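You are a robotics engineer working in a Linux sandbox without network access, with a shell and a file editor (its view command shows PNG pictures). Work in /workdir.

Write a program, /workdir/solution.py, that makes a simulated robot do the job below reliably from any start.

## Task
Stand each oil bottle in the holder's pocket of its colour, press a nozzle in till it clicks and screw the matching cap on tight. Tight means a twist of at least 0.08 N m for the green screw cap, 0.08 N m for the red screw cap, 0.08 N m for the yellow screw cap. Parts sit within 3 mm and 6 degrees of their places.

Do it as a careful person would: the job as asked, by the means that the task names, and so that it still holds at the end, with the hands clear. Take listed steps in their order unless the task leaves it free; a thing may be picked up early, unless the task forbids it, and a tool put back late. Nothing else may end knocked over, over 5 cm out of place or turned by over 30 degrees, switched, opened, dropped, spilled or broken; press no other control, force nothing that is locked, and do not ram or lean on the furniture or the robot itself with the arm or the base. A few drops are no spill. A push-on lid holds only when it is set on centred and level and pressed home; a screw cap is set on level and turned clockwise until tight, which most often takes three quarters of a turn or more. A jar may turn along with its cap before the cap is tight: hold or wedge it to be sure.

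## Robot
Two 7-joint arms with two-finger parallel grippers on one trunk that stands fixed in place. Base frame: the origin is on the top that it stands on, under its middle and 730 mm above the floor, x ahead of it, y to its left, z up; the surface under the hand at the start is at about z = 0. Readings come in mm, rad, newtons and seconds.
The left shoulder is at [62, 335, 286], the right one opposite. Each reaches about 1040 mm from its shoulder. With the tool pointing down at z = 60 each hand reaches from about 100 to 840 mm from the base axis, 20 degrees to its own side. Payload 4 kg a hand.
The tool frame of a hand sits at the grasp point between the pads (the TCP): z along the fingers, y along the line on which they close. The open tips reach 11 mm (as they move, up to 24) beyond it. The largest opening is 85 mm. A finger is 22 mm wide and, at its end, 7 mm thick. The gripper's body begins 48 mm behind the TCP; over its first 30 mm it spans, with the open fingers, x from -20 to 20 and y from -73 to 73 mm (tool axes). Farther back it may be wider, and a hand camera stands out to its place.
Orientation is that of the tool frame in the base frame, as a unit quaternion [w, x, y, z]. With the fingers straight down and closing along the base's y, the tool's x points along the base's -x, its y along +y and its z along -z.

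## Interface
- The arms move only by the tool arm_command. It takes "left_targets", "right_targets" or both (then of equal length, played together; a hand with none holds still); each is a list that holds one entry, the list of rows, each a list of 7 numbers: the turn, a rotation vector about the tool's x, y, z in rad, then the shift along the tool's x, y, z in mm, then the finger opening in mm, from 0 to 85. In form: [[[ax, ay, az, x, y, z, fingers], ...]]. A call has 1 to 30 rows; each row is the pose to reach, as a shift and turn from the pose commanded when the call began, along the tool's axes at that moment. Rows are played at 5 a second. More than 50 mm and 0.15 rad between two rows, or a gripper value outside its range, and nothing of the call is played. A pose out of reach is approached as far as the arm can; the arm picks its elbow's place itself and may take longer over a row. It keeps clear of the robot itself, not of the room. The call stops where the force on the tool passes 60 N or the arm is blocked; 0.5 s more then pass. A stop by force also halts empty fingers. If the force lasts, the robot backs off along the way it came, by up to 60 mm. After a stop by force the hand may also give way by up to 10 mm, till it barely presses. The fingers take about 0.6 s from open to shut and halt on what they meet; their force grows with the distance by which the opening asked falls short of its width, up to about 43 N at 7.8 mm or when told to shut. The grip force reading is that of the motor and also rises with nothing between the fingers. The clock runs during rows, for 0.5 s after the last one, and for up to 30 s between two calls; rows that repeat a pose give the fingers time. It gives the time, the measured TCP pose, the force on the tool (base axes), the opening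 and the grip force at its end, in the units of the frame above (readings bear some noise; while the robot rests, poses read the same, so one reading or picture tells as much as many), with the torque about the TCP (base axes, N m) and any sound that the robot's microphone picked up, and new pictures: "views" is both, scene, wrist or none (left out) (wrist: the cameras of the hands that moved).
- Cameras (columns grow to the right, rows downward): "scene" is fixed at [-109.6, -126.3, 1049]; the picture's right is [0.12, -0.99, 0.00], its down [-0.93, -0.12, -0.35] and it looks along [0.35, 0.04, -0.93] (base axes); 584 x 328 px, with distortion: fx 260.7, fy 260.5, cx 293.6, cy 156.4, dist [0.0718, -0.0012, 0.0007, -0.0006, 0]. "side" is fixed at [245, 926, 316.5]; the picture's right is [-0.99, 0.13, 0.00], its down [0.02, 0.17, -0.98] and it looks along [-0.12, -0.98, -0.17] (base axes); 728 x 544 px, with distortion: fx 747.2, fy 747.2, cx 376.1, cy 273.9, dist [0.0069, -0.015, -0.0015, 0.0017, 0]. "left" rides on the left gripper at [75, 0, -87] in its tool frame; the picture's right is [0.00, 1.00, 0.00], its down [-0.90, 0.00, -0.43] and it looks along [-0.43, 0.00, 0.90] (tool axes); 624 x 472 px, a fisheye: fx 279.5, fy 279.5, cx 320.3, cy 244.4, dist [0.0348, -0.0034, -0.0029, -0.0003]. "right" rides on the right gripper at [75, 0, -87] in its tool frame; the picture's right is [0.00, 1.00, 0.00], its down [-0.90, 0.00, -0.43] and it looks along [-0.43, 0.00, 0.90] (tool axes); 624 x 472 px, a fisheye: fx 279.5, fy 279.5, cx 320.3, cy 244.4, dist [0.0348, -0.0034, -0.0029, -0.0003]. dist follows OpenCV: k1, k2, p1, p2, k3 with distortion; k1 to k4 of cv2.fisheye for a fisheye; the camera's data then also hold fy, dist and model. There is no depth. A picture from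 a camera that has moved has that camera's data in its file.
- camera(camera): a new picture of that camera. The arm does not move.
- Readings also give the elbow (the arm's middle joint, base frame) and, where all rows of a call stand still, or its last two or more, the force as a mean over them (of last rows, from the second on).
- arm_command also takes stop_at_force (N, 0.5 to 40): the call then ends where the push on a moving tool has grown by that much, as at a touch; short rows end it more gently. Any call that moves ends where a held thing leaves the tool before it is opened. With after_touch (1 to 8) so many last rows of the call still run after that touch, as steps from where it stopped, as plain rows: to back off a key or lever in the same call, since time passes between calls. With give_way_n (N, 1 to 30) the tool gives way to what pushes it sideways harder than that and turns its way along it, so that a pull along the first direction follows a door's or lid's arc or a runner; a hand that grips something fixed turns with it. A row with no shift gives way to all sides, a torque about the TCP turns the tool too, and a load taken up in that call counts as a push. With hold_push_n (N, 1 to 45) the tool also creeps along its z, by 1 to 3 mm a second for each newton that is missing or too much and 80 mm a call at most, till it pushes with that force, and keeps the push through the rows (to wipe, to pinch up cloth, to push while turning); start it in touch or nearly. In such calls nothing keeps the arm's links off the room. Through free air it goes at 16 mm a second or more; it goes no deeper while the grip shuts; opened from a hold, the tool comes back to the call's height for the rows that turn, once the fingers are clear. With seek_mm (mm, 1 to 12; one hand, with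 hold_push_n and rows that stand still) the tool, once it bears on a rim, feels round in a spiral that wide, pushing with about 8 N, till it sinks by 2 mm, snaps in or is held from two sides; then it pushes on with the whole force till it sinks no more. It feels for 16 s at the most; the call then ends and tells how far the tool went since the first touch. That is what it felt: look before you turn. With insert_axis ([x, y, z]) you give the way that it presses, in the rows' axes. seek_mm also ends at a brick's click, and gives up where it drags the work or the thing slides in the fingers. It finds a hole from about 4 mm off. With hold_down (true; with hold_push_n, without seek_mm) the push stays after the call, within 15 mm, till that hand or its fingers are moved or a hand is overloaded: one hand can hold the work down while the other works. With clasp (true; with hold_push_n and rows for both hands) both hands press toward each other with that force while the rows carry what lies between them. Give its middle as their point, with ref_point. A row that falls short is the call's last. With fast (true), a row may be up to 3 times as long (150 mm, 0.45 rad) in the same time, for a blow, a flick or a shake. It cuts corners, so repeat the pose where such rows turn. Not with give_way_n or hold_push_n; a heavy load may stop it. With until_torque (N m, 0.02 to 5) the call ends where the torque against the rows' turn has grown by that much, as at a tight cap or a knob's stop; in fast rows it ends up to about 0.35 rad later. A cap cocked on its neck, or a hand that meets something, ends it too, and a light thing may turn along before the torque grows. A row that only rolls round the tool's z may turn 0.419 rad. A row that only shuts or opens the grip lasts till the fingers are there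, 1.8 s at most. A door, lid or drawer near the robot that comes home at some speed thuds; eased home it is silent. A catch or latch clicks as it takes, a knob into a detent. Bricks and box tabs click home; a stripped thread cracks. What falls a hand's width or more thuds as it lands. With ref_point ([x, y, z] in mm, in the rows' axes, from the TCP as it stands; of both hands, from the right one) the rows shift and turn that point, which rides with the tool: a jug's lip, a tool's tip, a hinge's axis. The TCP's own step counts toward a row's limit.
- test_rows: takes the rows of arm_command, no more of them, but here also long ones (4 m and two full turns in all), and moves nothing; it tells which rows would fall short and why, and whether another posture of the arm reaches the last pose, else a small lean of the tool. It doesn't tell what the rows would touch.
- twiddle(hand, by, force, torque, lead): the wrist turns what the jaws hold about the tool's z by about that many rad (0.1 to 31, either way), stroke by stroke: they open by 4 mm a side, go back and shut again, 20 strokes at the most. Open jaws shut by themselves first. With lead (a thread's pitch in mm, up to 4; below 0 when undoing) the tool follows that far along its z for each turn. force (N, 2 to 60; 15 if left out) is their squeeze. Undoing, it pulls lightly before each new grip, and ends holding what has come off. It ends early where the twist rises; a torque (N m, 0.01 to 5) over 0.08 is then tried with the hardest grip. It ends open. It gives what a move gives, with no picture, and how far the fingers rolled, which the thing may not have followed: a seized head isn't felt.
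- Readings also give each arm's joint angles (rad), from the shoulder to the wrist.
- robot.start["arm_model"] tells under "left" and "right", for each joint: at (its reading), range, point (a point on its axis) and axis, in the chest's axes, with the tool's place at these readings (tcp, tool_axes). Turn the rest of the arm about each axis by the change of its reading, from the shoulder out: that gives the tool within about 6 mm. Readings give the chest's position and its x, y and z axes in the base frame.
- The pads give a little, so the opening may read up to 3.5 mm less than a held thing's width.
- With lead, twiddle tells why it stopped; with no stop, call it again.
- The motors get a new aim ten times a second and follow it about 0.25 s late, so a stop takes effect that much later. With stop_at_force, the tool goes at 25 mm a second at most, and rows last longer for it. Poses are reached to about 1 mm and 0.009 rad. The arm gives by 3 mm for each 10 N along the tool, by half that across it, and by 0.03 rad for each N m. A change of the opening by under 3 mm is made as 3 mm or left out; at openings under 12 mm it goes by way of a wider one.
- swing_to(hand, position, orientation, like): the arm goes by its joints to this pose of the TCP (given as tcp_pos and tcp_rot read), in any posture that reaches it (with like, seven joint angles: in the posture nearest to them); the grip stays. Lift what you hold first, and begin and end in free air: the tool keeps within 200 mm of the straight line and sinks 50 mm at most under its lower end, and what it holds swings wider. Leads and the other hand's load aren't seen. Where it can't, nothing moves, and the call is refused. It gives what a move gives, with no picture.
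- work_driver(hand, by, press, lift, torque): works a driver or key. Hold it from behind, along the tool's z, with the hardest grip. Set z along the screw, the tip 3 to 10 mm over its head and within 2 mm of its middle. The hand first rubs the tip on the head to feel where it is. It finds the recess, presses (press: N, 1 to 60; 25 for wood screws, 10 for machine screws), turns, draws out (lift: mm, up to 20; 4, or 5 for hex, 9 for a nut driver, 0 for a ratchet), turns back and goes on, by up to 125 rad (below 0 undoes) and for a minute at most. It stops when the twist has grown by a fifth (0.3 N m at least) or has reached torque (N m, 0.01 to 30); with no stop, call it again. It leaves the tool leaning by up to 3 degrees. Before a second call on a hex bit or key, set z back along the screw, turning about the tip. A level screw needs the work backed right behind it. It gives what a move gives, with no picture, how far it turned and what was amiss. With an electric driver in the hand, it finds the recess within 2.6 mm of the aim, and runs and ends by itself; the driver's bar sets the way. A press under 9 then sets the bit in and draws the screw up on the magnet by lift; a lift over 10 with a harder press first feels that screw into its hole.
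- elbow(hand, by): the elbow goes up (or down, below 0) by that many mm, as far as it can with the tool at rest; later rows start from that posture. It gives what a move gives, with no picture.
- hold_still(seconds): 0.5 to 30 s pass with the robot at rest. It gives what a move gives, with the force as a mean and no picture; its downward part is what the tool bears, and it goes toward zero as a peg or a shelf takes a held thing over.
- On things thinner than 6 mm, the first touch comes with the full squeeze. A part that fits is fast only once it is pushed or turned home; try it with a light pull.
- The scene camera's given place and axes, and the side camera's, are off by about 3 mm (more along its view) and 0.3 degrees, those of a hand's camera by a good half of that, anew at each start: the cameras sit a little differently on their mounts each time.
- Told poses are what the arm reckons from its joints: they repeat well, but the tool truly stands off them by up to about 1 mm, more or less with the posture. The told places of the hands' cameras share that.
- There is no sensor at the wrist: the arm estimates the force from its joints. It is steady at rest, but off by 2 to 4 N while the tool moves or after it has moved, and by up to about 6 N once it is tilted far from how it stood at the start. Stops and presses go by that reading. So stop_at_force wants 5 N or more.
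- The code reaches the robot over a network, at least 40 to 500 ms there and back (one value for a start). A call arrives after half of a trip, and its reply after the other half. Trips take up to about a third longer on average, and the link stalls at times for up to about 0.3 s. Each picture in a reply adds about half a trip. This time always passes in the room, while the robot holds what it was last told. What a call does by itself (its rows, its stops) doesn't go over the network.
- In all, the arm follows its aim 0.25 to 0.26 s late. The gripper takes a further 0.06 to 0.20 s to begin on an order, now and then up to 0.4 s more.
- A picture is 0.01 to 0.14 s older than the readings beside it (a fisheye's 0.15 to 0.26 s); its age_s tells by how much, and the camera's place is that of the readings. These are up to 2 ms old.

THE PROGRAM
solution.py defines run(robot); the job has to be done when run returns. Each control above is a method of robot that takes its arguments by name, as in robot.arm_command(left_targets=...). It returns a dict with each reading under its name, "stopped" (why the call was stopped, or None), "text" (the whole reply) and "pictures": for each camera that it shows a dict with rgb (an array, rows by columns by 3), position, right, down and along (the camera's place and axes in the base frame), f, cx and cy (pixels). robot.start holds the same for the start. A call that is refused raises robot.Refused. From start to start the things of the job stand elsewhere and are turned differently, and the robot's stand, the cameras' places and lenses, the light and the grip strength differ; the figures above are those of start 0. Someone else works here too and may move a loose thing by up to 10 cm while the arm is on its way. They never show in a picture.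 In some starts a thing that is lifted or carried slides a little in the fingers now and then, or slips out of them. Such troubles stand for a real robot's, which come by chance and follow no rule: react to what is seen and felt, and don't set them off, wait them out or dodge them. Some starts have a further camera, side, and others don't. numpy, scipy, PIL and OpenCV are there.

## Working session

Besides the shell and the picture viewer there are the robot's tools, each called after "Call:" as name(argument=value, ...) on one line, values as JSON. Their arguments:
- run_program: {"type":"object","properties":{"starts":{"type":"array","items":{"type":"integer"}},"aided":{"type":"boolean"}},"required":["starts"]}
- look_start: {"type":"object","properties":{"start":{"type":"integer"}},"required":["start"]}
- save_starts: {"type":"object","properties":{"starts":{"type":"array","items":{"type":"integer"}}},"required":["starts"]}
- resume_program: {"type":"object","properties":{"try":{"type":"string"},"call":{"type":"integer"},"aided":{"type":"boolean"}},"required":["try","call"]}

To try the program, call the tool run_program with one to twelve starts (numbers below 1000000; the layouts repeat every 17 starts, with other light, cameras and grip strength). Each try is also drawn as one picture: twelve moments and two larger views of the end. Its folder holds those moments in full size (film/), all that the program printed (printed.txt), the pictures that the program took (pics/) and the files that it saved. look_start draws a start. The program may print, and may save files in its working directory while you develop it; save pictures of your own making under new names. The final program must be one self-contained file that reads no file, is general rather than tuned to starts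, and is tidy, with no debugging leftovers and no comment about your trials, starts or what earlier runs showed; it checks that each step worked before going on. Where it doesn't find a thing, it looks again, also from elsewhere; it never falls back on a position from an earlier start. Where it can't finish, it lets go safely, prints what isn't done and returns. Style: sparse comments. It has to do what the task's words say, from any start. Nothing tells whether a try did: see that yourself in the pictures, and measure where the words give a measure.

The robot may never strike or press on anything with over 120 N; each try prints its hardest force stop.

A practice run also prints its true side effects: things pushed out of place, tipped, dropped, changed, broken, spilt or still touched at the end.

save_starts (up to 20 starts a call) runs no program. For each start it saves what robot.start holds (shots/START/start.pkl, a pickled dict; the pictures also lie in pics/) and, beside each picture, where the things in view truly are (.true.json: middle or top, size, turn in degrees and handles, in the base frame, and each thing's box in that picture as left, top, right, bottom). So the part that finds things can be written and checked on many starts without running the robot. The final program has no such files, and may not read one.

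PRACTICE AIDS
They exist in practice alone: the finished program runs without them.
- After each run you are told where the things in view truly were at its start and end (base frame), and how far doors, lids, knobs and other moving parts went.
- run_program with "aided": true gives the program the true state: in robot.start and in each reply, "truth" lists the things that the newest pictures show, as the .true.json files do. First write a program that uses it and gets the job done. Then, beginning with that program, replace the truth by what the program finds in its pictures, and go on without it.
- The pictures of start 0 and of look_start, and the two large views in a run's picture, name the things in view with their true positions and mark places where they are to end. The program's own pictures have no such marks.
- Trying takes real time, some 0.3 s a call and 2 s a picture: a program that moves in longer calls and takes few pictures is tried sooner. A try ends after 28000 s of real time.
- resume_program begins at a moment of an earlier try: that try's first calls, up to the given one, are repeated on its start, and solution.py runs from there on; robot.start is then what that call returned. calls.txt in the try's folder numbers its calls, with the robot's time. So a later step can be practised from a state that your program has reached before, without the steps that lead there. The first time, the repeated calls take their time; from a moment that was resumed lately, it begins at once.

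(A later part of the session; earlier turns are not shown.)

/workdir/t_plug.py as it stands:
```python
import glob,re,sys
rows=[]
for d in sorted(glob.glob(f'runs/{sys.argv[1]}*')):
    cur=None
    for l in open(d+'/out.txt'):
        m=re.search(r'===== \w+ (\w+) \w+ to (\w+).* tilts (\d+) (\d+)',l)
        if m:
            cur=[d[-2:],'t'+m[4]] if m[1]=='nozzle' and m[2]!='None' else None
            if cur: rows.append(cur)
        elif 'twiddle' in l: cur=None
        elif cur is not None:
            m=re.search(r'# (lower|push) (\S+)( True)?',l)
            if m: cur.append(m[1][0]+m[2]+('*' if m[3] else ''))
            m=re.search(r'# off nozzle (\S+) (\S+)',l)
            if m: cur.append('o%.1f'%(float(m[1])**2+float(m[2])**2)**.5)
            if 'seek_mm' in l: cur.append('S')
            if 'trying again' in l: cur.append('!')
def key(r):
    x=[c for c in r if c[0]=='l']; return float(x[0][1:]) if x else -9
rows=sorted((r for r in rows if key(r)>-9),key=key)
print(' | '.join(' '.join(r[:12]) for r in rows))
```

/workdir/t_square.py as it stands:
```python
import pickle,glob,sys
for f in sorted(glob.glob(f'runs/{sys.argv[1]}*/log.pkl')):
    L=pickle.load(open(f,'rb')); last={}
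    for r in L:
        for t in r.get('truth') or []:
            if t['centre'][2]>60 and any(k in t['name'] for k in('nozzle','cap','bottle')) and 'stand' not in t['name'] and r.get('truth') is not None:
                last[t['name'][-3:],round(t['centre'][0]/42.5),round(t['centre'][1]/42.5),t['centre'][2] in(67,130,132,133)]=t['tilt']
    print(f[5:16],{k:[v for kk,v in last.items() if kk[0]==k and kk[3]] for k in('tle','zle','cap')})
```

Call:
run_program(starts=[83,88,59,90,91,92,93,94,95,96,97,98], aided=true)

```text
start 83: the program ran to its end; ended at 983 s after 402 calls; force stops 0; side effects: none; picture: runs/024_start83/film.png
truly, at the start (base frame, mm): amla oil bottle middle [157.0, 228.0, 59.0], turned 140.0 degrees; hibiscus oil bottle middle [257.0, 315.0, 59.0], turned -47.0 degrees; sesame oil bottle middle [104.0, 49.0, 59.0], turned -113.0 degrees; white nozzle middle [140.0, -24.0, 9.0], turned 170.0 degrees; green screw cap middle [316.0, -96.0, 14.0], turned 66.0 degrees; white nozzle middle [61.0, -172.0, 9.0], turned 81.0 degrees; red screw cap middle [184.0, -199.0, 14.0], turned 106.0 degrees; white nozzle middle [127.0, -140.0, 9.0], turned 118.0 degrees; yellow screw cap middle [245.0, -216.0, 14.0], turned -5.0 degrees; leaflet middle [497.0, 2.0, 133.0], turned -93.0 degrees; nozzle stand middle [305.0, -285.0, 7.0], turned -90.0 degrees; spare carton middle [350.0, -600.0, 100.0], turned -83.0 degrees
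truly, at the end (base frame, mm): amla oil bottle middle [260.0, 64.0, 67.0], turned 89.0 degrees; hibiscus oil bottle middle [260.0, -20.0, 67.0], turned -91.0 degrees; sesame oil bottle middle [260.0, -104.0, 67.0], turned -92.0 degrees; white nozzle middle [260.0, 64.0, 132.0], turned -70.0 degrees; green screw cap middle [260.0, 64.0, 130.0], turned 72.0 degrees; white nozzle middle [260.0, -104.0, 132.0], turned 150.0 degrees; red screw cap middle [260.0, -20.0, 130.0], turned -150.0 degrees; white nozzle middle [260.0, -20.0, 132.0], turned -150.0 degrees; yellow screw cap middle [260.0, -104.0, 130.0], turned 27.0 degrees; spare carton middle [350.0, -600.0, 100.0], turned -83.0 degrees
the white nozzle slipped out of the left hand; trying again | All three bottles are in place, plugged and capped. | real 999

start 88: the program ran to its end; ended at 886 s after 376 calls; force stops 0; side effects: none; picture: runs/024_start88/film.png
truly, at the start (base frame, mm): amla oil bottle middle [231.0, 206.0, 59.0], turned 132.0 degrees; hibiscus oil bottle middle [317.0, 247.0, 59.0], turned 99.0 degrees; sesame oil bottle middle [171.0, 84.0, 59.0], turned -20.0 degrees; white nozzle middle [370.0, -275.0, 9.0], turned -118.0 degrees; green screw cap middle [353.0, -179.0, 14.0], turned -34.0 degrees; white nozzle middle [336.0, -1.0, 9.0], turned -109.0 degrees; red screw cap middle [198.0, -102.0, 14.0], turned -158.0 degrees; white nozzle middle [154.0, -248.0, 9.0], turned 148.0 degrees; yellow screw cap middle [74.0, -122.0, 14.0], turned -37.0 degrees; leaflet middle [549.0, -22.0, 133.0], turned -94.0 degrees; nozzle stand middle [305.0, -285.0, 7.0], turned -90.0 degrees; spare carton middle [350.0, -600.0, 100.0], turned -83.0 degrees
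truly, at the end (base frame, mm): amla oil bottle middle [260.0, 65.0, 67.0], turned 90.0 degrees; hibiscus oil bottle middle [261.0, -19.0, 67.0], turned 89.0 degrees; sesame oil bottle middle [260.0, -106.0, 67.0], turned -91.0 degrees; white nozzle middle [260.0, 65.0, 132.0], turned 33.0 degrees; green screw cap middle [260.0, 65.0, 130.0], turned 50.0 degrees; white nozzle middle [260.0, -106.0, 132.0], turned -160.0 degrees; red screw cap middle [261.0, -19.0, 130.0], turned -140.0 degrees; white nozzle middle [261.0, -19.0, 132.0], turned -138.0 degrees; yellow screw cap middle [260.0, -106.0, 130.0], turned -167.0 degrees; spare carton middle [350.0, -600.0, 100.0], turned -83.0 degrees
All three bottles are in place, plugged and capped. | real 925

start 59: the program ran to its end; ended at 1183 s after 514 calls; force stops 0; side effects: none; picture: runs/024_start59/film.png
truly, at the start (base frame, mm): amla oil bottle middle [314.0, 273.0, 59.0], turned -138.0 degrees; hibiscus oil bottle middle [172.0, 328.0, 59.0], turned -151.0 degrees; sesame oil bottle middle [127.0, 188.0, 59.0], turned -80.0 degrees; white nozzle middle [61.0, 68.0, 9.0], turned 59.0 degrees; green screw cap middle [114.0, 107.0, 14.0], turned 67.0 degrees; white nozzle middle [303.0, 188.0, 9.0], turned 76.0 degrees; red screw cap middle [196.0, -71.0, 14.0], turned 154.0 degrees; white nozzle middle [59.0, -182.0, 9.0], turned -156.0 degrees; yellow screw cap middle [308.0, 37.0, 14.0], turned -99.0 degrees; leaflet middle [487.0, 131.0, 133.0], turned -86.0 degrees; nozzle stand middle [255.0, -135.0, 7.0], turned -90.0 degrees
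truly, at the end (base frame, mm): amla oil bottle middle [210.0, 215.0, 67.0], turned -91.0 degrees; hibiscus oil bottle middle [210.0, 129.0, 67.0], turned 88.0 degrees; sesame oil bottle middle [210.0, 44.0, 67.0], turned -91.0 degrees; white nozzle middle [210.0, 129.0, 132.0], turned -74.0 degrees; green screw cap middle [210.0, 215.0, 130.0], turned -165.0 degrees; white nozzle middle [210.0, 44.0, 132.0], turned -35.0 degrees; red screw cap middle [210.0, 129.0, 130.0], turned 166.0 degrees; white nozzle middle [210.0, 215.0, 132.0], turned -152.0 degrees; yellow screw cap middle [210.0, 44.0, 130.0], turned -58.0 degrees; spare carton middle [300.0, -450.0, 100.0], turned -83.0 degrees
the white nozzle won't go in; trying again | All three bottles are in place, plugged and capped. | real 1204

start 90: the program ran to its end; ended at 951 s after 416 calls; force stops 0; side effects: none; picture: runs/024_start90/film.png
truly, at the start (base frame, mm): amla oil bottle middle [22.0, 217.0, 59.0], turned -54.0 degrees; hibiscus oil bottle middle [209.0, 498.0, 59.0], turned -43.0 degrees; sesame oil bottle middle [87.0, 133.0, 59.0], turned 130.0 degrees; white nozzle middle [167.0, 131.0, 9.0], turned -158.0 degrees; green screw cap middle [167.0, -147.0, 14.0], turned -178.0 degrees; white nozzle middle [156.0, -319.0, 9.0], turned 23.0 degrees; red screw cap middle [244.0, -186.0, 14.0], turned -37.0 degrees; white nozzle middle [171.0, -68.0, 9.0], turned 125.0 degrees; yellow screw cap middle [347.0, 198.0, 14.0], turned 14.0 degrees; leaflet middle [496.0, 70.0, 133.0], turned -88.0 degrees; nozzle stand middle [305.0, -185.0, 7.0], turned -90.0 degrees
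truly, at the end (base frame, mm): amla oil bottle middle [260.0, 166.0, 67.0], turned -92.0 degrees; hibiscus oil bottle middle [260.0, 81.0, 67.0], turned -92.0 degrees; sesame oil bottle middle [260.0, -5.0, 67.0], turned 90.0 degrees; white nozzle middle [260.0, 166.0, 132.0], turned -153.0 degrees; green screw cap middle [260.0, 166.0, 130.0], turned -107.0 degrees; white nozzle middle [260.0, -5.0, 132.0], turned -150.0 degrees; red screw cap middle [260.0, 81.0, 130.0], turned 11.0 degrees; white nozzle middle [260.0, 81.0, 132.0], turned -136.0 degrees; yellow screw cap middle [260.0, -5.0, 130.0], turned 17.0 degrees; spare carton middle [350.0, -500.0, 100.0], turned -83.0 degrees
the left arm can't make that move; trying again | All three bottles are in place, plugged and capped. | real 995

start 91: the program ran to its end; ended at 864 s after 347 calls; force stops 0; side effects: none; picture: runs/024_start91/film.png
truly, at the start (base frame, mm): amla oil bottle middle [174.0, 358.0, 59.0], turned -47.0 degrees; hibiscus oil bottle middle [352.0, 428.0, 59.0], turned -27.0 degrees; sesame oil bottle middle [346.0, 310.0, 59.0], turned 70.0 degrees; white nozzle middle [173.0, -73.0, 9.0], turned 151.0 degrees; green screw cap middle [137.0, 129.0, 14.0], turned -162.0 degrees; white nozzle middle [75.0, -101.0, 9.0], turned -57.0 degrees; red screw cap middle [377.0, 19.0, 14.0], turned 91.0 degrees; white nozzle middle [251.0, -72.0, 9.0], turned 121.0 degrees; yellow screw cap middle [406.0, 110.0, 14.0], turned -133.0 degrees; leaflet middle [555.0, 110.0, 133.0], turned -87.0 degrees; nozzle stand middle [305.0, -135.0, 7.0], turned -90.0 degrees
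truly, at the end (base frame, mm): amla oil bottle middle [260.0, 216.0, 67.0], turned -92.0 degrees; hibiscus oil bottle middle [260.0, 130.0, 67.0], turned -92.0 degrees; sesame oil bottle middle [260.0, 46.0, 67.0], turned 89.0 degrees; white nozzle middle [260.0, 130.0, 132.0], turned -101.0 degrees; green screw cap middle [260.0, 216.0, 130.0], turned -168.0 degrees; white nozzle middle [260.0, 46.0, 132.0], turned 26.0 degrees; red screw cap middle [260.0, 130.0, 130.0], turned 13.0 degrees; white nozzle middle [260.0, 216.0, 132.0], turned 57.0 degrees; yellow screw cap middle [260.0, 46.0, 130.0], turned -138.0 degrees; spare carton middle [350.0, -450.0, 100.0], turned -83.0 degrees
All three bottles are in place, plugged and capped. | real 900

start 92: the program ran to its end; ended at 879 s after 394 calls; force stops 0; side effects: none; picture: runs/024_start92/film.png
truly, at the start (base frame, mm): amla oil bottle middle [337.0, 370.0, 59.0], turned 113.0 degrees; hibiscus oil bottle middle [349.0, 216.0, 59.0], turned 103.0 degrees; sesame oil bottle middle [173.0, 304.0, 59.0], turned 143.0 degrees; white nozzle middle [369.0, 291.0, 9.0], turned 29.0 degrees; green screw cap middle [195.0, 197.0, 14.0], turned -135.0 degrees; white nozzle middle [168.0, 81.0, 9.0], turned 69.0 degrees; red screw cap middle [371.0, 47.0, 14.0], turned 69.0 degrees; white nozzle middle [198.0, 6.0, 9.0], turned 26.0 degrees; yellow screw cap middle [395.0, 133.0, 14.0], turned 50.0 degrees; leaflet middle [543.0, 240.0, 133.0], turned -92.0 degrees; nozzle stand middle [305.0, -85.0, 7.0], turned -90.0 degrees
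truly, at the end (base frame, mm): amla oil bottle middle [260.0, 265.0, 67.0], turned 89.0 degrees; hibiscus oil bottle middle [260.0, 179.0, 67.0], turned 88.0 degrees; sesame oil bottle middle [261.0, 96.0, 67.0], turned 89.0 degrees; white nozzle middle [260.0, 265.0, 132.0], turned -71.0 degrees; green screw cap middle [260.0, 265.0, 130.0], turned -138.0 degrees; white nozzle middle [261.0, 96.0, 132.0], turned -157.0 degrees; red screw cap middle [260.0, 179.0, 130.0], turned 30.0 degrees; white nozzle middle [260.0, 179.0, 132.0], turned -45.0 degrees; yellow screw cap middle [261.0, 96.0, 130.0], turned 152.0 degrees; spare carton middle [350.0, -400.0, 100.0], turned -83.0 degrees
the yellow cap is not as it was; trying again | All three bottles are in place, plugged and capped. | real 950

start 93: the program ran to its end; ended at 995 s after 406 calls; force stops 0; side effects: none; picture: runs/024_start93/film.png
truly, at the start (base frame, mm): amla oil bottle middle [314.0, 273.0, 59.0], turned -138.0 degrees; hibiscus oil bottle middle [172.0, 328.0, 59.0], turned -151.0 degrees; sesame oil bottle middle [127.0, 188.0, 59.0], turned -80.0 degrees; white nozzle middle [61.0, 68.0, 9.0], turned 59.0 degrees; green screw cap middle [114.0, 107.0, 14.0], turned 67.0 degrees; white nozzle middle [303.0, 188.0, 9.0], turned 76.0 degrees; red screw cap middle [196.0, -71.0, 14.0], turned 154.0 degrees; white nozzle middle [59.0, -182.0, 9.0], turned -156.0 degrees; yellow screw cap middle [308.0, 37.0, 14.0], turned -99.0 degrees; leaflet middle [487.0, 131.0, 133.0], turned -86.0 degrees; nozzle stand middle [255.0, -135.0, 7.0], turned -90.0 degrees
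truly, at the end (base frame, mm): amla oil bottle middle [210.0, 215.0, 67.0], turned -92.0 degrees; hibiscus oil bottle middle [210.0, 131.0, 67.0], turned 88.0 degrees; sesame oil bottle middle [210.0, 45.0, 67.0], turned -91.0 degrees; white nozzle middle [210.0, 131.0, 132.0], turned -21.0 degrees; green screw cap middle [210.0, 215.0, 130.0], turned 42.0 degrees; white nozzle middle [210.0, 45.0, 132.0], turned -4.0 degrees; red screw cap middle [210.0, 131.0, 130.0], turned 166.0 degrees; white nozzle middle [210.0, 215.0, 132.0], turned -153.0 degrees; yellow screw cap middle [210.0, 45.0, 130.0], turned -44.0 degrees; spare carton middle [300.0, -450.0, 100.0], turned -83.0 degrees
All three bottles are in place, plugged and capped. | real 1029

start 94: the program ran to its end; ended at 1003 s after 396 calls; force stops 0; side effects: none; picture: runs/024_start94/film.png
truly, at the start (base frame, mm): amla oil bottle middle [371.0, -14.0, 59.0], turned -139.0 degrees; hibiscus oil bottle middle [195.0, 82.0, 59.0], turned 29.0 degrees; sesame oil bottle middle [113.0, 47.0, 59.0], turned -25.0 degrees; white nozzle middle [393.0, -77.0, 9.0], turned -58.0 degrees; green screw cap middle [156.0, -344.0, 14.0], turned 93.0 degrees; white nozzle middle [334.0, -156.0, 9.0], turned -54.0 degrees; red screw cap middle [195.0, -230.0, 14.0], turned 121.0 degrees; white nozzle middle [157.0, -116.0, 9.0], turned -12.0 degrees; yellow screw cap middle [145.0, -35.0, 14.0], turned 140.0 degrees; spare carton middle [350.0, -600.0, 100.0], turned -83.0 degrees; leaflet middle [555.0, -32.0, 133.0], turned -86.0 degrees; nozzle stand middle [305.0, -285.0, 7.0], turned -90.0 degrees
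truly, at the end (base frame, mm): amla oil bottle middle [260.0, 66.0, 67.0], turned -91.0 degrees; hibiscus oil bottle middle [260.0, -20.0, 67.0], turned 89.0 degrees; sesame oil bottle middle [260.0, -104.0, 67.0], turned -91.0 degrees; white nozzle middle [260.0, -20.0, 132.0], turned -146.0 degrees; green screw cap middle [260.0, 66.0, 130.0], turned 32.0 degrees; red screw cap middle [260.0, -20.0, 130.0], turned -152.0 degrees; yellow screw cap middle [260.0, -104.0, 130.0], turned -166.0 degrees; spare carton middle [350.0, -600.0, 100.0], turned -83.0 degrees
the left arm can't make that move; trying again | the left hand did not get to the green cap; trying again | the left arm can't make that move; trying again | the left arm can't make that move; trying again | All three bottles are in place, plugged and capped. | real 1022

start 95: the program ran to its end; ended at 987 s after 467 calls; force stops 0; side effects: none; picture: runs/024_start95/film.png
truly, at the start (base frame, mm): amla oil bottle middle [82.0, 138.0, 59.0], turned 97.0 degrees; hibiscus oil bottle middle [327.0, 216.0, 59.0], turned 100.0 degrees; sesame oil bottle middle [382.0, 142.0, 59.0], turned -92.0 degrees; white nozzle middle [226.0, -229.0, 9.0], turned -139.0 degrees; green screw cap middle [416.0, -295.0, 14.0], turned 50.0 degrees; white nozzle middle [63.0, -82.0, 9.0], turned 47.0 degrees; red screw cap middle [399.0, -133.0, 14.0], turned -106.0 degrees; white nozzle middle [82.0, -234.0, 9.0], turned -4.0 degrees; yellow screw cap middle [375.0, 29.0, 14.0], turned 62.0 degrees; leaflet middle [555.0, -31.0, 133.0], turned -93.0 degrees; nozzle stand middle [305.0, -285.0, 7.0], turned -90.0 degrees
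truly, at the end (base frame, mm): amla oil bottle middle [260.0, 66.0, 67.0], turned 88.0 degrees; hibiscus oil bottle middle [260.0, -20.0, 67.0], turned 89.0 degrees; sesame oil bottle middle [260.0, -104.0, 67.0], turned -92.0 degrees; white nozzle middle [260.0, -20.0, 132.0], turned -147.0 degrees; green screw cap middle [260.0, 66.0, 130.0], turned 38.0 degrees; white nozzle middle [260.0, -104.0, 132.0], turned -97.0 degrees; red screw cap middle [260.0, -20.0, 130.0], turned -151.0 degrees; white nozzle middle [260.0, 66.0, 132.0], turned -30.0 degrees; yellow screw cap middle [260.0, -104.0, 130.0], turned 25.0 degrees; spare carton middle [350.0, -600.0, 100.0], turned -83.0 degrees
the red bottle slipped out of the right hand; trying again | the left hand missed the white nozzle; trying again | no way to take the white nozzle; trying again | the green cap won't go in; trying again | All three bottles are in place, plugged and capped. | real 1051

start 96: the program ran to its end; ended at 972 s after 396 calls; force stops 0; side effects: none; picture: runs/024_start96/film.png
truly, at the start (base frame, mm): amla oil bottle middle [350.0, 486.0, 59.0], turned 90.0 degrees; hibiscus oil bottle middle [183.0, 264.0, 59.0], turned -96.0 degrees; sesame oil bottle middle [327.0, 386.0, 59.0], turned -61.0 degrees; white nozzle middle [376.0, 226.0, 9.0], turned 96.0 degrees; green screw cap middle [39.0, 80.0, 14.0], turned -88.0 degrees; white nozzle middle [170.0, 65.0, 9.0], turned 23.0 degrees; red screw cap middle [434.0, 12.0, 14.0], turned 41.0 degrees; white nozzle middle [309.0, 182.0, 9.0], turned -145.0 degrees; yellow screw cap middle [355.0, 44.0, 14.0], turned -117.0 degrees; nozzle stand middle [305.0, -85.0, 7.0], turned -90.0 degrees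; leaflet middle [555.0, 279.0, 133.0], turned -82.0 degrees
truly, at the end (base frame, mm): amla oil bottle middle [260.0, 265.0, 67.0], turned 87.0 degrees; hibiscus oil bottle middle [260.0, 180.0, 67.0], turned -93.0 degrees; sesame oil bottle middle [260.0, 96.0, 67.0], turned -92.0 degrees; white nozzle middle [260.0, 265.0, 132.0], turned -51.0 degrees; green screw cap middle [260.0, 265.0, 130.0], turned -65.0 degrees; red screw cap middle [260.0, 180.0, 130.0], turned 26.0 degrees; yellow screw cap middle [260.0, 96.0, 130.0], turned -139.0 degrees; spare carton middle [350.0, -400.0, 100.0], turned -83.0 degrees
All three bottles are in place, plugged and capped. | real 1024

start 97: the program ran to its end; ended at 1006 s after 422 calls; force stops 0; side effects: none; picture: runs/024_start97/film.png
truly, at the start (base frame, mm): amla oil bottle middle [160.0, 98.0, 59.0], turned 91.0 degrees; hibiscus oil bottle middle [220.0, 308.0, 59.0], turned 5.0 degrees; sesame oil bottle middle [277.0, 311.0, 59.0], turned 82.0 degrees; white nozzle middle [329.0, 51.0, 9.0], turned -98.0 degrees; green screw cap middle [167.0, -154.0, 14.0], turned -159.0 degrees; white nozzle middle [272.0, 86.0, 9.0], turned -178.0 degrees; red screw cap middle [280.0, -19.0, 14.0], turned -37.0 degrees; white nozzle middle [414.0, -51.0, 9.0], turned -54.0 degrees; yellow screw cap middle [45.0, -129.0, 14.0], turned 77.0 degrees; leaflet middle [505.0, 228.0, 133.0], turned -89.0 degrees; nozzle stand middle [255.0, -135.0, 7.0], turned -90.0 degrees
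truly, at the end (base frame, mm): amla oil bottle middle [210.0, 214.0, 67.0], turned 87.0 degrees; hibiscus oil bottle middle [210.0, 131.0, 67.0], turned 88.0 degrees; sesame oil bottle middle [210.0, 45.0, 67.0], turned 89.0 degrees; white nozzle middle [210.0, 214.0, 132.0], turned -25.0 degrees; green screw cap middle [210.0, 214.0, 130.0], turned -65.0 degrees; red screw cap middle [210.0, 131.0, 130.0], turned 27.0 degrees; yellow screw cap middle [210.0, 45.0, 130.0], turned -136.0 degrees; spare carton middle [300.0, -450.0, 100.0], turned -83.0 degrees
the yellow bottle slipped out of the right hand; trying again | All three bottles are in place, plugged and capped. | real 1069

start 98: the program ran to its end; ended at 1215 s after 507 calls; force stops 0; side effects: none; picture: runs/024_start98/film.png
truly, at the start (base frame, mm): amla oil bottle middle [160.0, 368.0, 59.0], turned 5.0 degrees; hibiscus oil bottle middle [73.0, 440.0, 59.0], turned -72.0 degrees; sesame oil bottle middle [354.0, 362.0, 59.0], turned -98.0 degrees; white nozzle middle [343.0, 105.0, 9.0], turned 104.0 degrees; green screw cap middle [197.0, -29.0, 14.0], turned -174.0 degrees; white nozzle middle [332.0, 196.0, 9.0], turned -113.0 degrees; red screw cap middle [184.0, 160.0, 14.0], turned -81.0 degrees; white nozzle middle [92.0, 74.0, 9.0], turned 32.0 degrees; yellow screw cap middle [58.0, -101.0, 14.0], turned -105.0 degrees; leaflet middle [548.0, 268.0, 133.0], turned -87.0 degrees; nozzle stand middle [305.0, -85.0, 7.0], turned -90.0 degrees
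truly, at the end (base frame, mm): amla oil bottle middle [260.0, 265.0, 67.0], turned -90.0 degrees; hibiscus oil bottle middle [260.0, 180.0, 67.0], turned -92.0 degrees; sesame oil bottle middle [260.0, 96.0, 67.0], turned -91.0 degrees; white nozzle middle [260.0, 265.0, 132.0], turned -142.0 degrees; green screw cap middle [260.0, 265.0, 130.0], turned -155.0 degrees; white nozzle middle [260.0, 96.0, 132.0], turned -75.0 degrees; red screw cap middle [260.0, 180.0, 130.0], turned -169.0 degrees; white nozzle middle [260.0, 180.0, 132.0], turned 167.0 degrees; yellow screw cap middle [260.0, 96.0, 130.0], turned 46.0 degrees; spare carton middle [350.0, -400.0, 100.0], turned -83.0 degrees
the green bottle slipped out of the left hand; trying again | the yellow cap is upside down; trying again | All three bottles are in place, plugged and capped. | real 1201
```

```bash
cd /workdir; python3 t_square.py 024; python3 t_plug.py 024
```

```text
024_start59 {'tle': [0, 0, 0], 'zle': [0, 0, 0], 'cap': [0, 0, 0]}
024_start83 {'tle': [0, 0, 0], 'zle': [0, 0, 2, 0], 'cap': [0, 0, 0]}
024_start88 {'tle': [0, 0, 0], 'zle': [0, 0, 0], 'cap': [0, 0, 0]}
024_start90 {'tle': [0, 0, 0], 'zle': [0, 0, 0], 'cap': [0, 0, 0]}
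024_start91 {'tle': [0, 0, 0], 'zle': [0, 0, 0], 'cap': [0, 0, 0]}
024_start92 {'tle': [0, 0, 0], 'zle': [0, 0, 0], 'cap': [0, 0, 0]}
024_start93 {'tle': [0, 0, 0], 'zle': [0, 0, 0], 'cap': [0, 0, 0]}
024_start94 {'tle': [0, 0, 0], 'zle': [0, 0, 0], 'cap': [0, 0, 0]}
024_start95 {'tle': [0, 0, 0], 'zle': [0, 0, 0], 'cap': [0, 0, 0]}
024_start96 {'tle': [0, 0, 0], 'zle': [0, 0, 0], 'cap': [0, 0, 0]}
024_start97 {'tle': [0, 0, 0], 'zle': [0, 0, 0], 'cap': [0, 0, 0]}
024_start98 {'tle': [0, 0, 0], 'zle': [0, 0, 0], 'cap': [0, 0, 0]}
91 t70 o1.4 l3.3 p5.2* l-1.0 p0.8 | 94 t70 o1.0 l3.7 p4.7* l-0.2 p1.3 | 95 t70 o2.0 l3.9 p3.3 l1.8 p4.0* ! | 93 t30 o1.0 l4.1 p4.8* l-0.2 p1.6 | 95 t70 o1.4 l4.1 p6.2* l-1.8 p0.8 | 83 t60 o1.0 l4.3 p3.2 l2.5 p4.1* | 91 t60 o1.0 l4.3 p2.9 l2.8 p4.2* | 91 t70 o0.0 l4.4 p6.8* l-0.9 p0.8 | 88 t60 o0.0 l4.7 p5.7* l-0.6 p0.7 | 90 t80 o0.0 l4.7 p6.6* l-0.8 p0.9 | 98 t70 o1.4 l4.7 p6.9* l-1.2 p0.8 | 83 t60 o2.2 l4.8 p7.0* l0.3 p2.1 | 93 t80 o0.0 l4.8 p5.3* l-0.2 p1.8 | 88 t70 o1.0 l4.9 p3.0 l2.9 p4.1* | 59 t30 o1.4 l5.0 p6.4* l-0.9 p0.4 | 83 t60 o1.4 l5.0 p4.4* l-0.0 p1.9 | 93 t70 o1.0 l5.0 p3.9 l3.1 p4.9* | 94 t60 o1.4 l5.0 p6.2* l-0.6 p1.0 | 88 t80 o0.0 l5.1 p3.4 l3.1 p4.7* | 92 t70 o1.0 l5.1 p6.3* l-0.7 p0.8 | 96 t80 o1.0 l5.2 p6.9* l-1.0 p0.9 | 97 t70 o2.0 l5.2 p5.5* l-1.1 p1.2 | 90 t80 o0.0 l5.3 p7.1* l-0.9 p0.9 | 92 t70 o1.0 l5.3 p3.8 l2.7 p4.2* | 95 t40 o0.0 l5.3 p2.0 l2.5 p5.2* | 97 t70 o1.4 l5.3 p6.7* l-1.3 p0.8 | 96 t60 o1.0 l5.4 p6.3* l-0.6 p1.6 | 94 t70 o1.0 l5.7 p6.2* l-0.8 p0.9 | 92 t80 o1.0 l5.8 p7.5* l-0.6 p0.7 | 96 t80 o1.0 l5.9 p2.6 l3.1 p4.7* | 59 t70 o1.0 l6.1 p3.2 l3.2 p4.7* | 90 t70 o1.0 l6.1 p3.6 l2.5 p4.4* | 98 t80 o0.0 l6.2 p6.4* l-0.9 p1.0 | 97 t70 o1.0 l6.5 l5.9 p3.3 l2.5 p4.5* | 98 t70 o1.4 l6.8 l6.0 p6.4* l-0.4 p1.0 | 59 t80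 o1.0 l6.9 l6.9 l8.0 l8.3 l7.0 l8.2 l6.8 l6.2 p0.9 | 59 t70 o3.0 l9.1 l7.1 l6.8 l7.1 l7.1 l7.6 l7.1 l7.5 p6.4*
```

View /workdir/runs/024_start94/film.png

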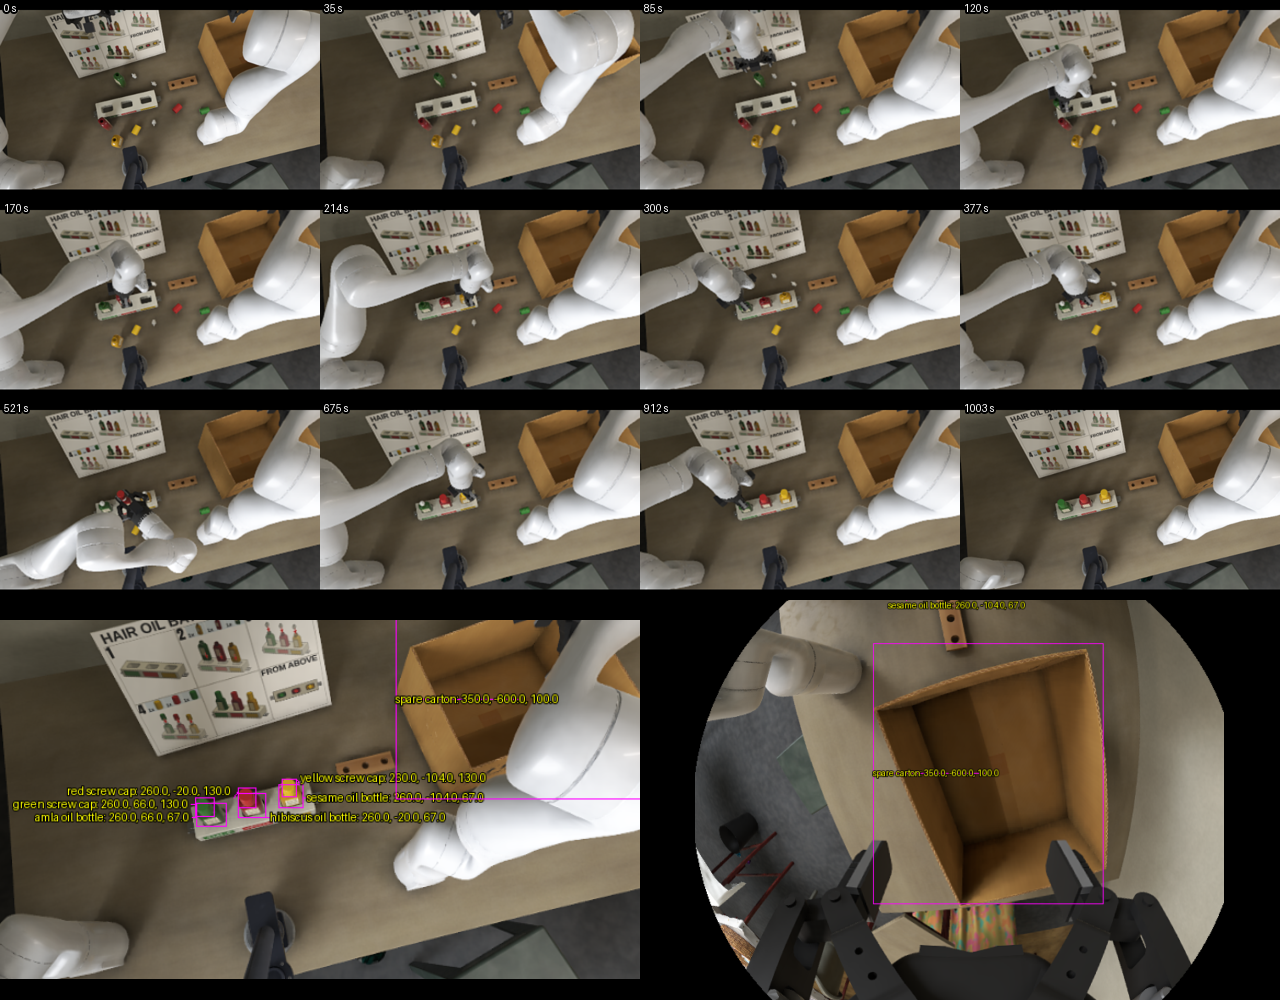

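```bash
cd /workdir && cat lg.py; echo; for s in 94 95 98; do echo "== $s"; grep -v "^  \.\[" runs/024_start$s/out.txt | cut -c1-170 | grep -n "" | grep -B6 -A3 "trying again" | head -90; done
```

```text
# usage: lg.py run [pattern]  - compact view of out.txt
import sys,glob,re
for d in sorted(glob.glob(f'/workdir/runs/{sys.argv[1]}*')):
    print('--',d.split('/')[-1])
    for l in open(d+'/out.txt'):
        if re.search(sys.argv[2] if len(sys.argv)>2 else r'^(?!  \.)',l): print(l.rstrip()[:int(sys.argv[3]) if len(sys.argv)>3 else 200])

== 94
72:  # lower -0.1
73:  # lower 0.1
74:  # pinch 27.2
75:  # lower -0.1
76:  # ===== green cap left to None tilts 33 33
77:  # test_rows left hand would fall short: row 9 (row 9: the arm would meet the robot's body; short by 3.0 mm and 0.0 rad; another posture of the arm reaches the last pose
78:the left arm can't make that move; trying again
79:  # ===== green cap left to None tilts 33 33
80:  # close green cap 0.92 1.0 [0.1 0.3 0. ] [0.4 0.5 0. ]
81:the left hand did not get to the green cap; trying again
82:  # found green cap [ 155.2 -343.9   14.1] [ 0.03 -1.    0.  ] 0.85 1.0
83:  # ===== green cap left to None tilts 18 18
84:  # test_rows left hand would fall short: row 9 (row 9: the arm would meet the robot's body; short by 18.0 mm and 0.0 rad; another posture of the arm reaches the last pos
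85:the left arm can't make that move; trying again
86:  # ===== green cap left to None tilts 15 15
87:  # test_rows left hand would fall short: row 9 (row 9: the arm would meet the robot's body; short by 19.0 mm and 0.0 rad; another posture of the arm reaches the last pos
88:the left arm can't make that move; trying again
89:  # ===== green cap left to None tilts 15 15
90:  # close green cap 0.92 1.0 [0.1 0.1 0. ] [0.4 0.4 0. ]
91:  # width 39.0 40.0
== 95
17:  # width 27.9 28.0
18:  # hand green bottle - TRUE [-0.5  0.1 -0.8] tilt 0 (expected 0)
19:  # lower -0.1
20:  # ===== red bottle right to white holder tilts 0 0
21:  # close red bottle 0.75 1.0 [-0.5  1.1  0. ] [0.1 2.  0. ]
22:  # width 27.9 28.0
23:the red bottle slipped out of the right hand; trying again
24:  # found red bottle [325.8 213.5  59. ] [0. 0. 1.] 0.74 2.1
25:  # ===== yellow bottle right to white holder tilts 0 0
26:  # close yellow bottle 0.75 1.0 [-0.  1.  0.] [0.1 1.2 0. ]
--
41:  # push 2.0 False
42:  # lower 2.5
43:  # push 5.2 True
44:  # ===== white nozzle left to red bottle tilts 50 40
45:  # close white nozzle 0.67 1.0 [ 2.2 -0.6  0. ] [ 2.4 -0.5  0. ]
46:  # width 11.6 18.0
47:the left hand missed the white nozzle; trying again
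48:  # found white nozzle [114.5  -1.2   9. ] [-0.84  0.55  0.  ] 0.74 1.0
49:  # ===== white nozzle left to red bottle tilts 20 70
50:  # close white nozzle 0.92 1.0 [0.  0.2 0. ] [0.2 1.1 0. ]
--
53:  # hand white nozzle - TRUE [-1.5 -0.1 -0.9] tilt 0 (expected 0)
54:  # lower 3.9
55:  # push 3.3 False
56:  # turned white nozzle [ 0.79 -0.49  0.37] 0.66 0.76
57:  # lower 1.8
58:  # push 4.0 True
59:no way to take the white nozzle; trying again
60:  # found white nozzle [115.2  -1.4   9. ] [-0.83  0.55  0.  ] 0.75 1.0
61:  # ===== white nozzle left to None tilts 10 10
62:  # close white nozzle 0.75 1.0 [0. 0. 0.] [-0.3  0.3  0. ]
--
84:  # lower 18.9
85:  # lower 19.7
86:  # lower 19.5
87:  # lower 19.4
88:  # lower -1.6
89:  # lower 0.6
90:the green cap won't go in; trying again
91:  # ===== red cap left to red bottle tilts 40 50
92:  # close red cap 0.92 1.0 [0.4 0.3 0. ] [0.6 0.8 0. ]
93:  # width 27.9 28.0
== 98
13:  # found red cap [184.9 162.5  14.1] [-0.15  0.99  0.  ] 0.93 1.2
14:  # labels [[0.0, 0.0, 0.0], [0.0, 0.2, 0.0], [0.2, 0.0, 0.0]]
15:  # labels [[0.0, 0.0, 1.0], [0.0, 1.1, 0.0], [1.1, 0.0, 0.0]]
16:  # ===== green bottle left to white holder tilts 30 30
17:  # close green bottle 0.84 1.0 [-0.2 -0.   0. ] [ 0.8 -0.4  0. ]
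18:  # width 28.0 28.0
19:the green bottle slipped out of the left hand; trying again
20:  # found green bottle [167.8 311.2  59. ] [0. 0. 1.] 0.65 2.1
21:  # ===== red bottle left to white holder tilts 40 40
22:  # close red bottle 0.76 1.0 [-0.7 -0.7  0. ] [-2.7 -0.7  0. ]
--
83:  # hand yellow cap - TRUE [-1.   0.1  0.4] tilt 180 (expected 0)
84:  # lower 29.5
85:  # lower -0.7
86:  # lower -1.1
87:  # doubt yellow cap 0.67 1.0 17.6
88:  # found yellow cap [  76.6 -104.7   14.1] [-0.3  -0.95  0.  ] 0.95 1.0
89:the yellow cap is upside down; trying again
90:  # ===== yellow cap right to yellow bottle tilts 20 70
91:  # close yellow cap 0.96 1.0 [0.  0.3 0. ] [-0.6  1.3  0. ]
92:  # width 27.2 28.0
```

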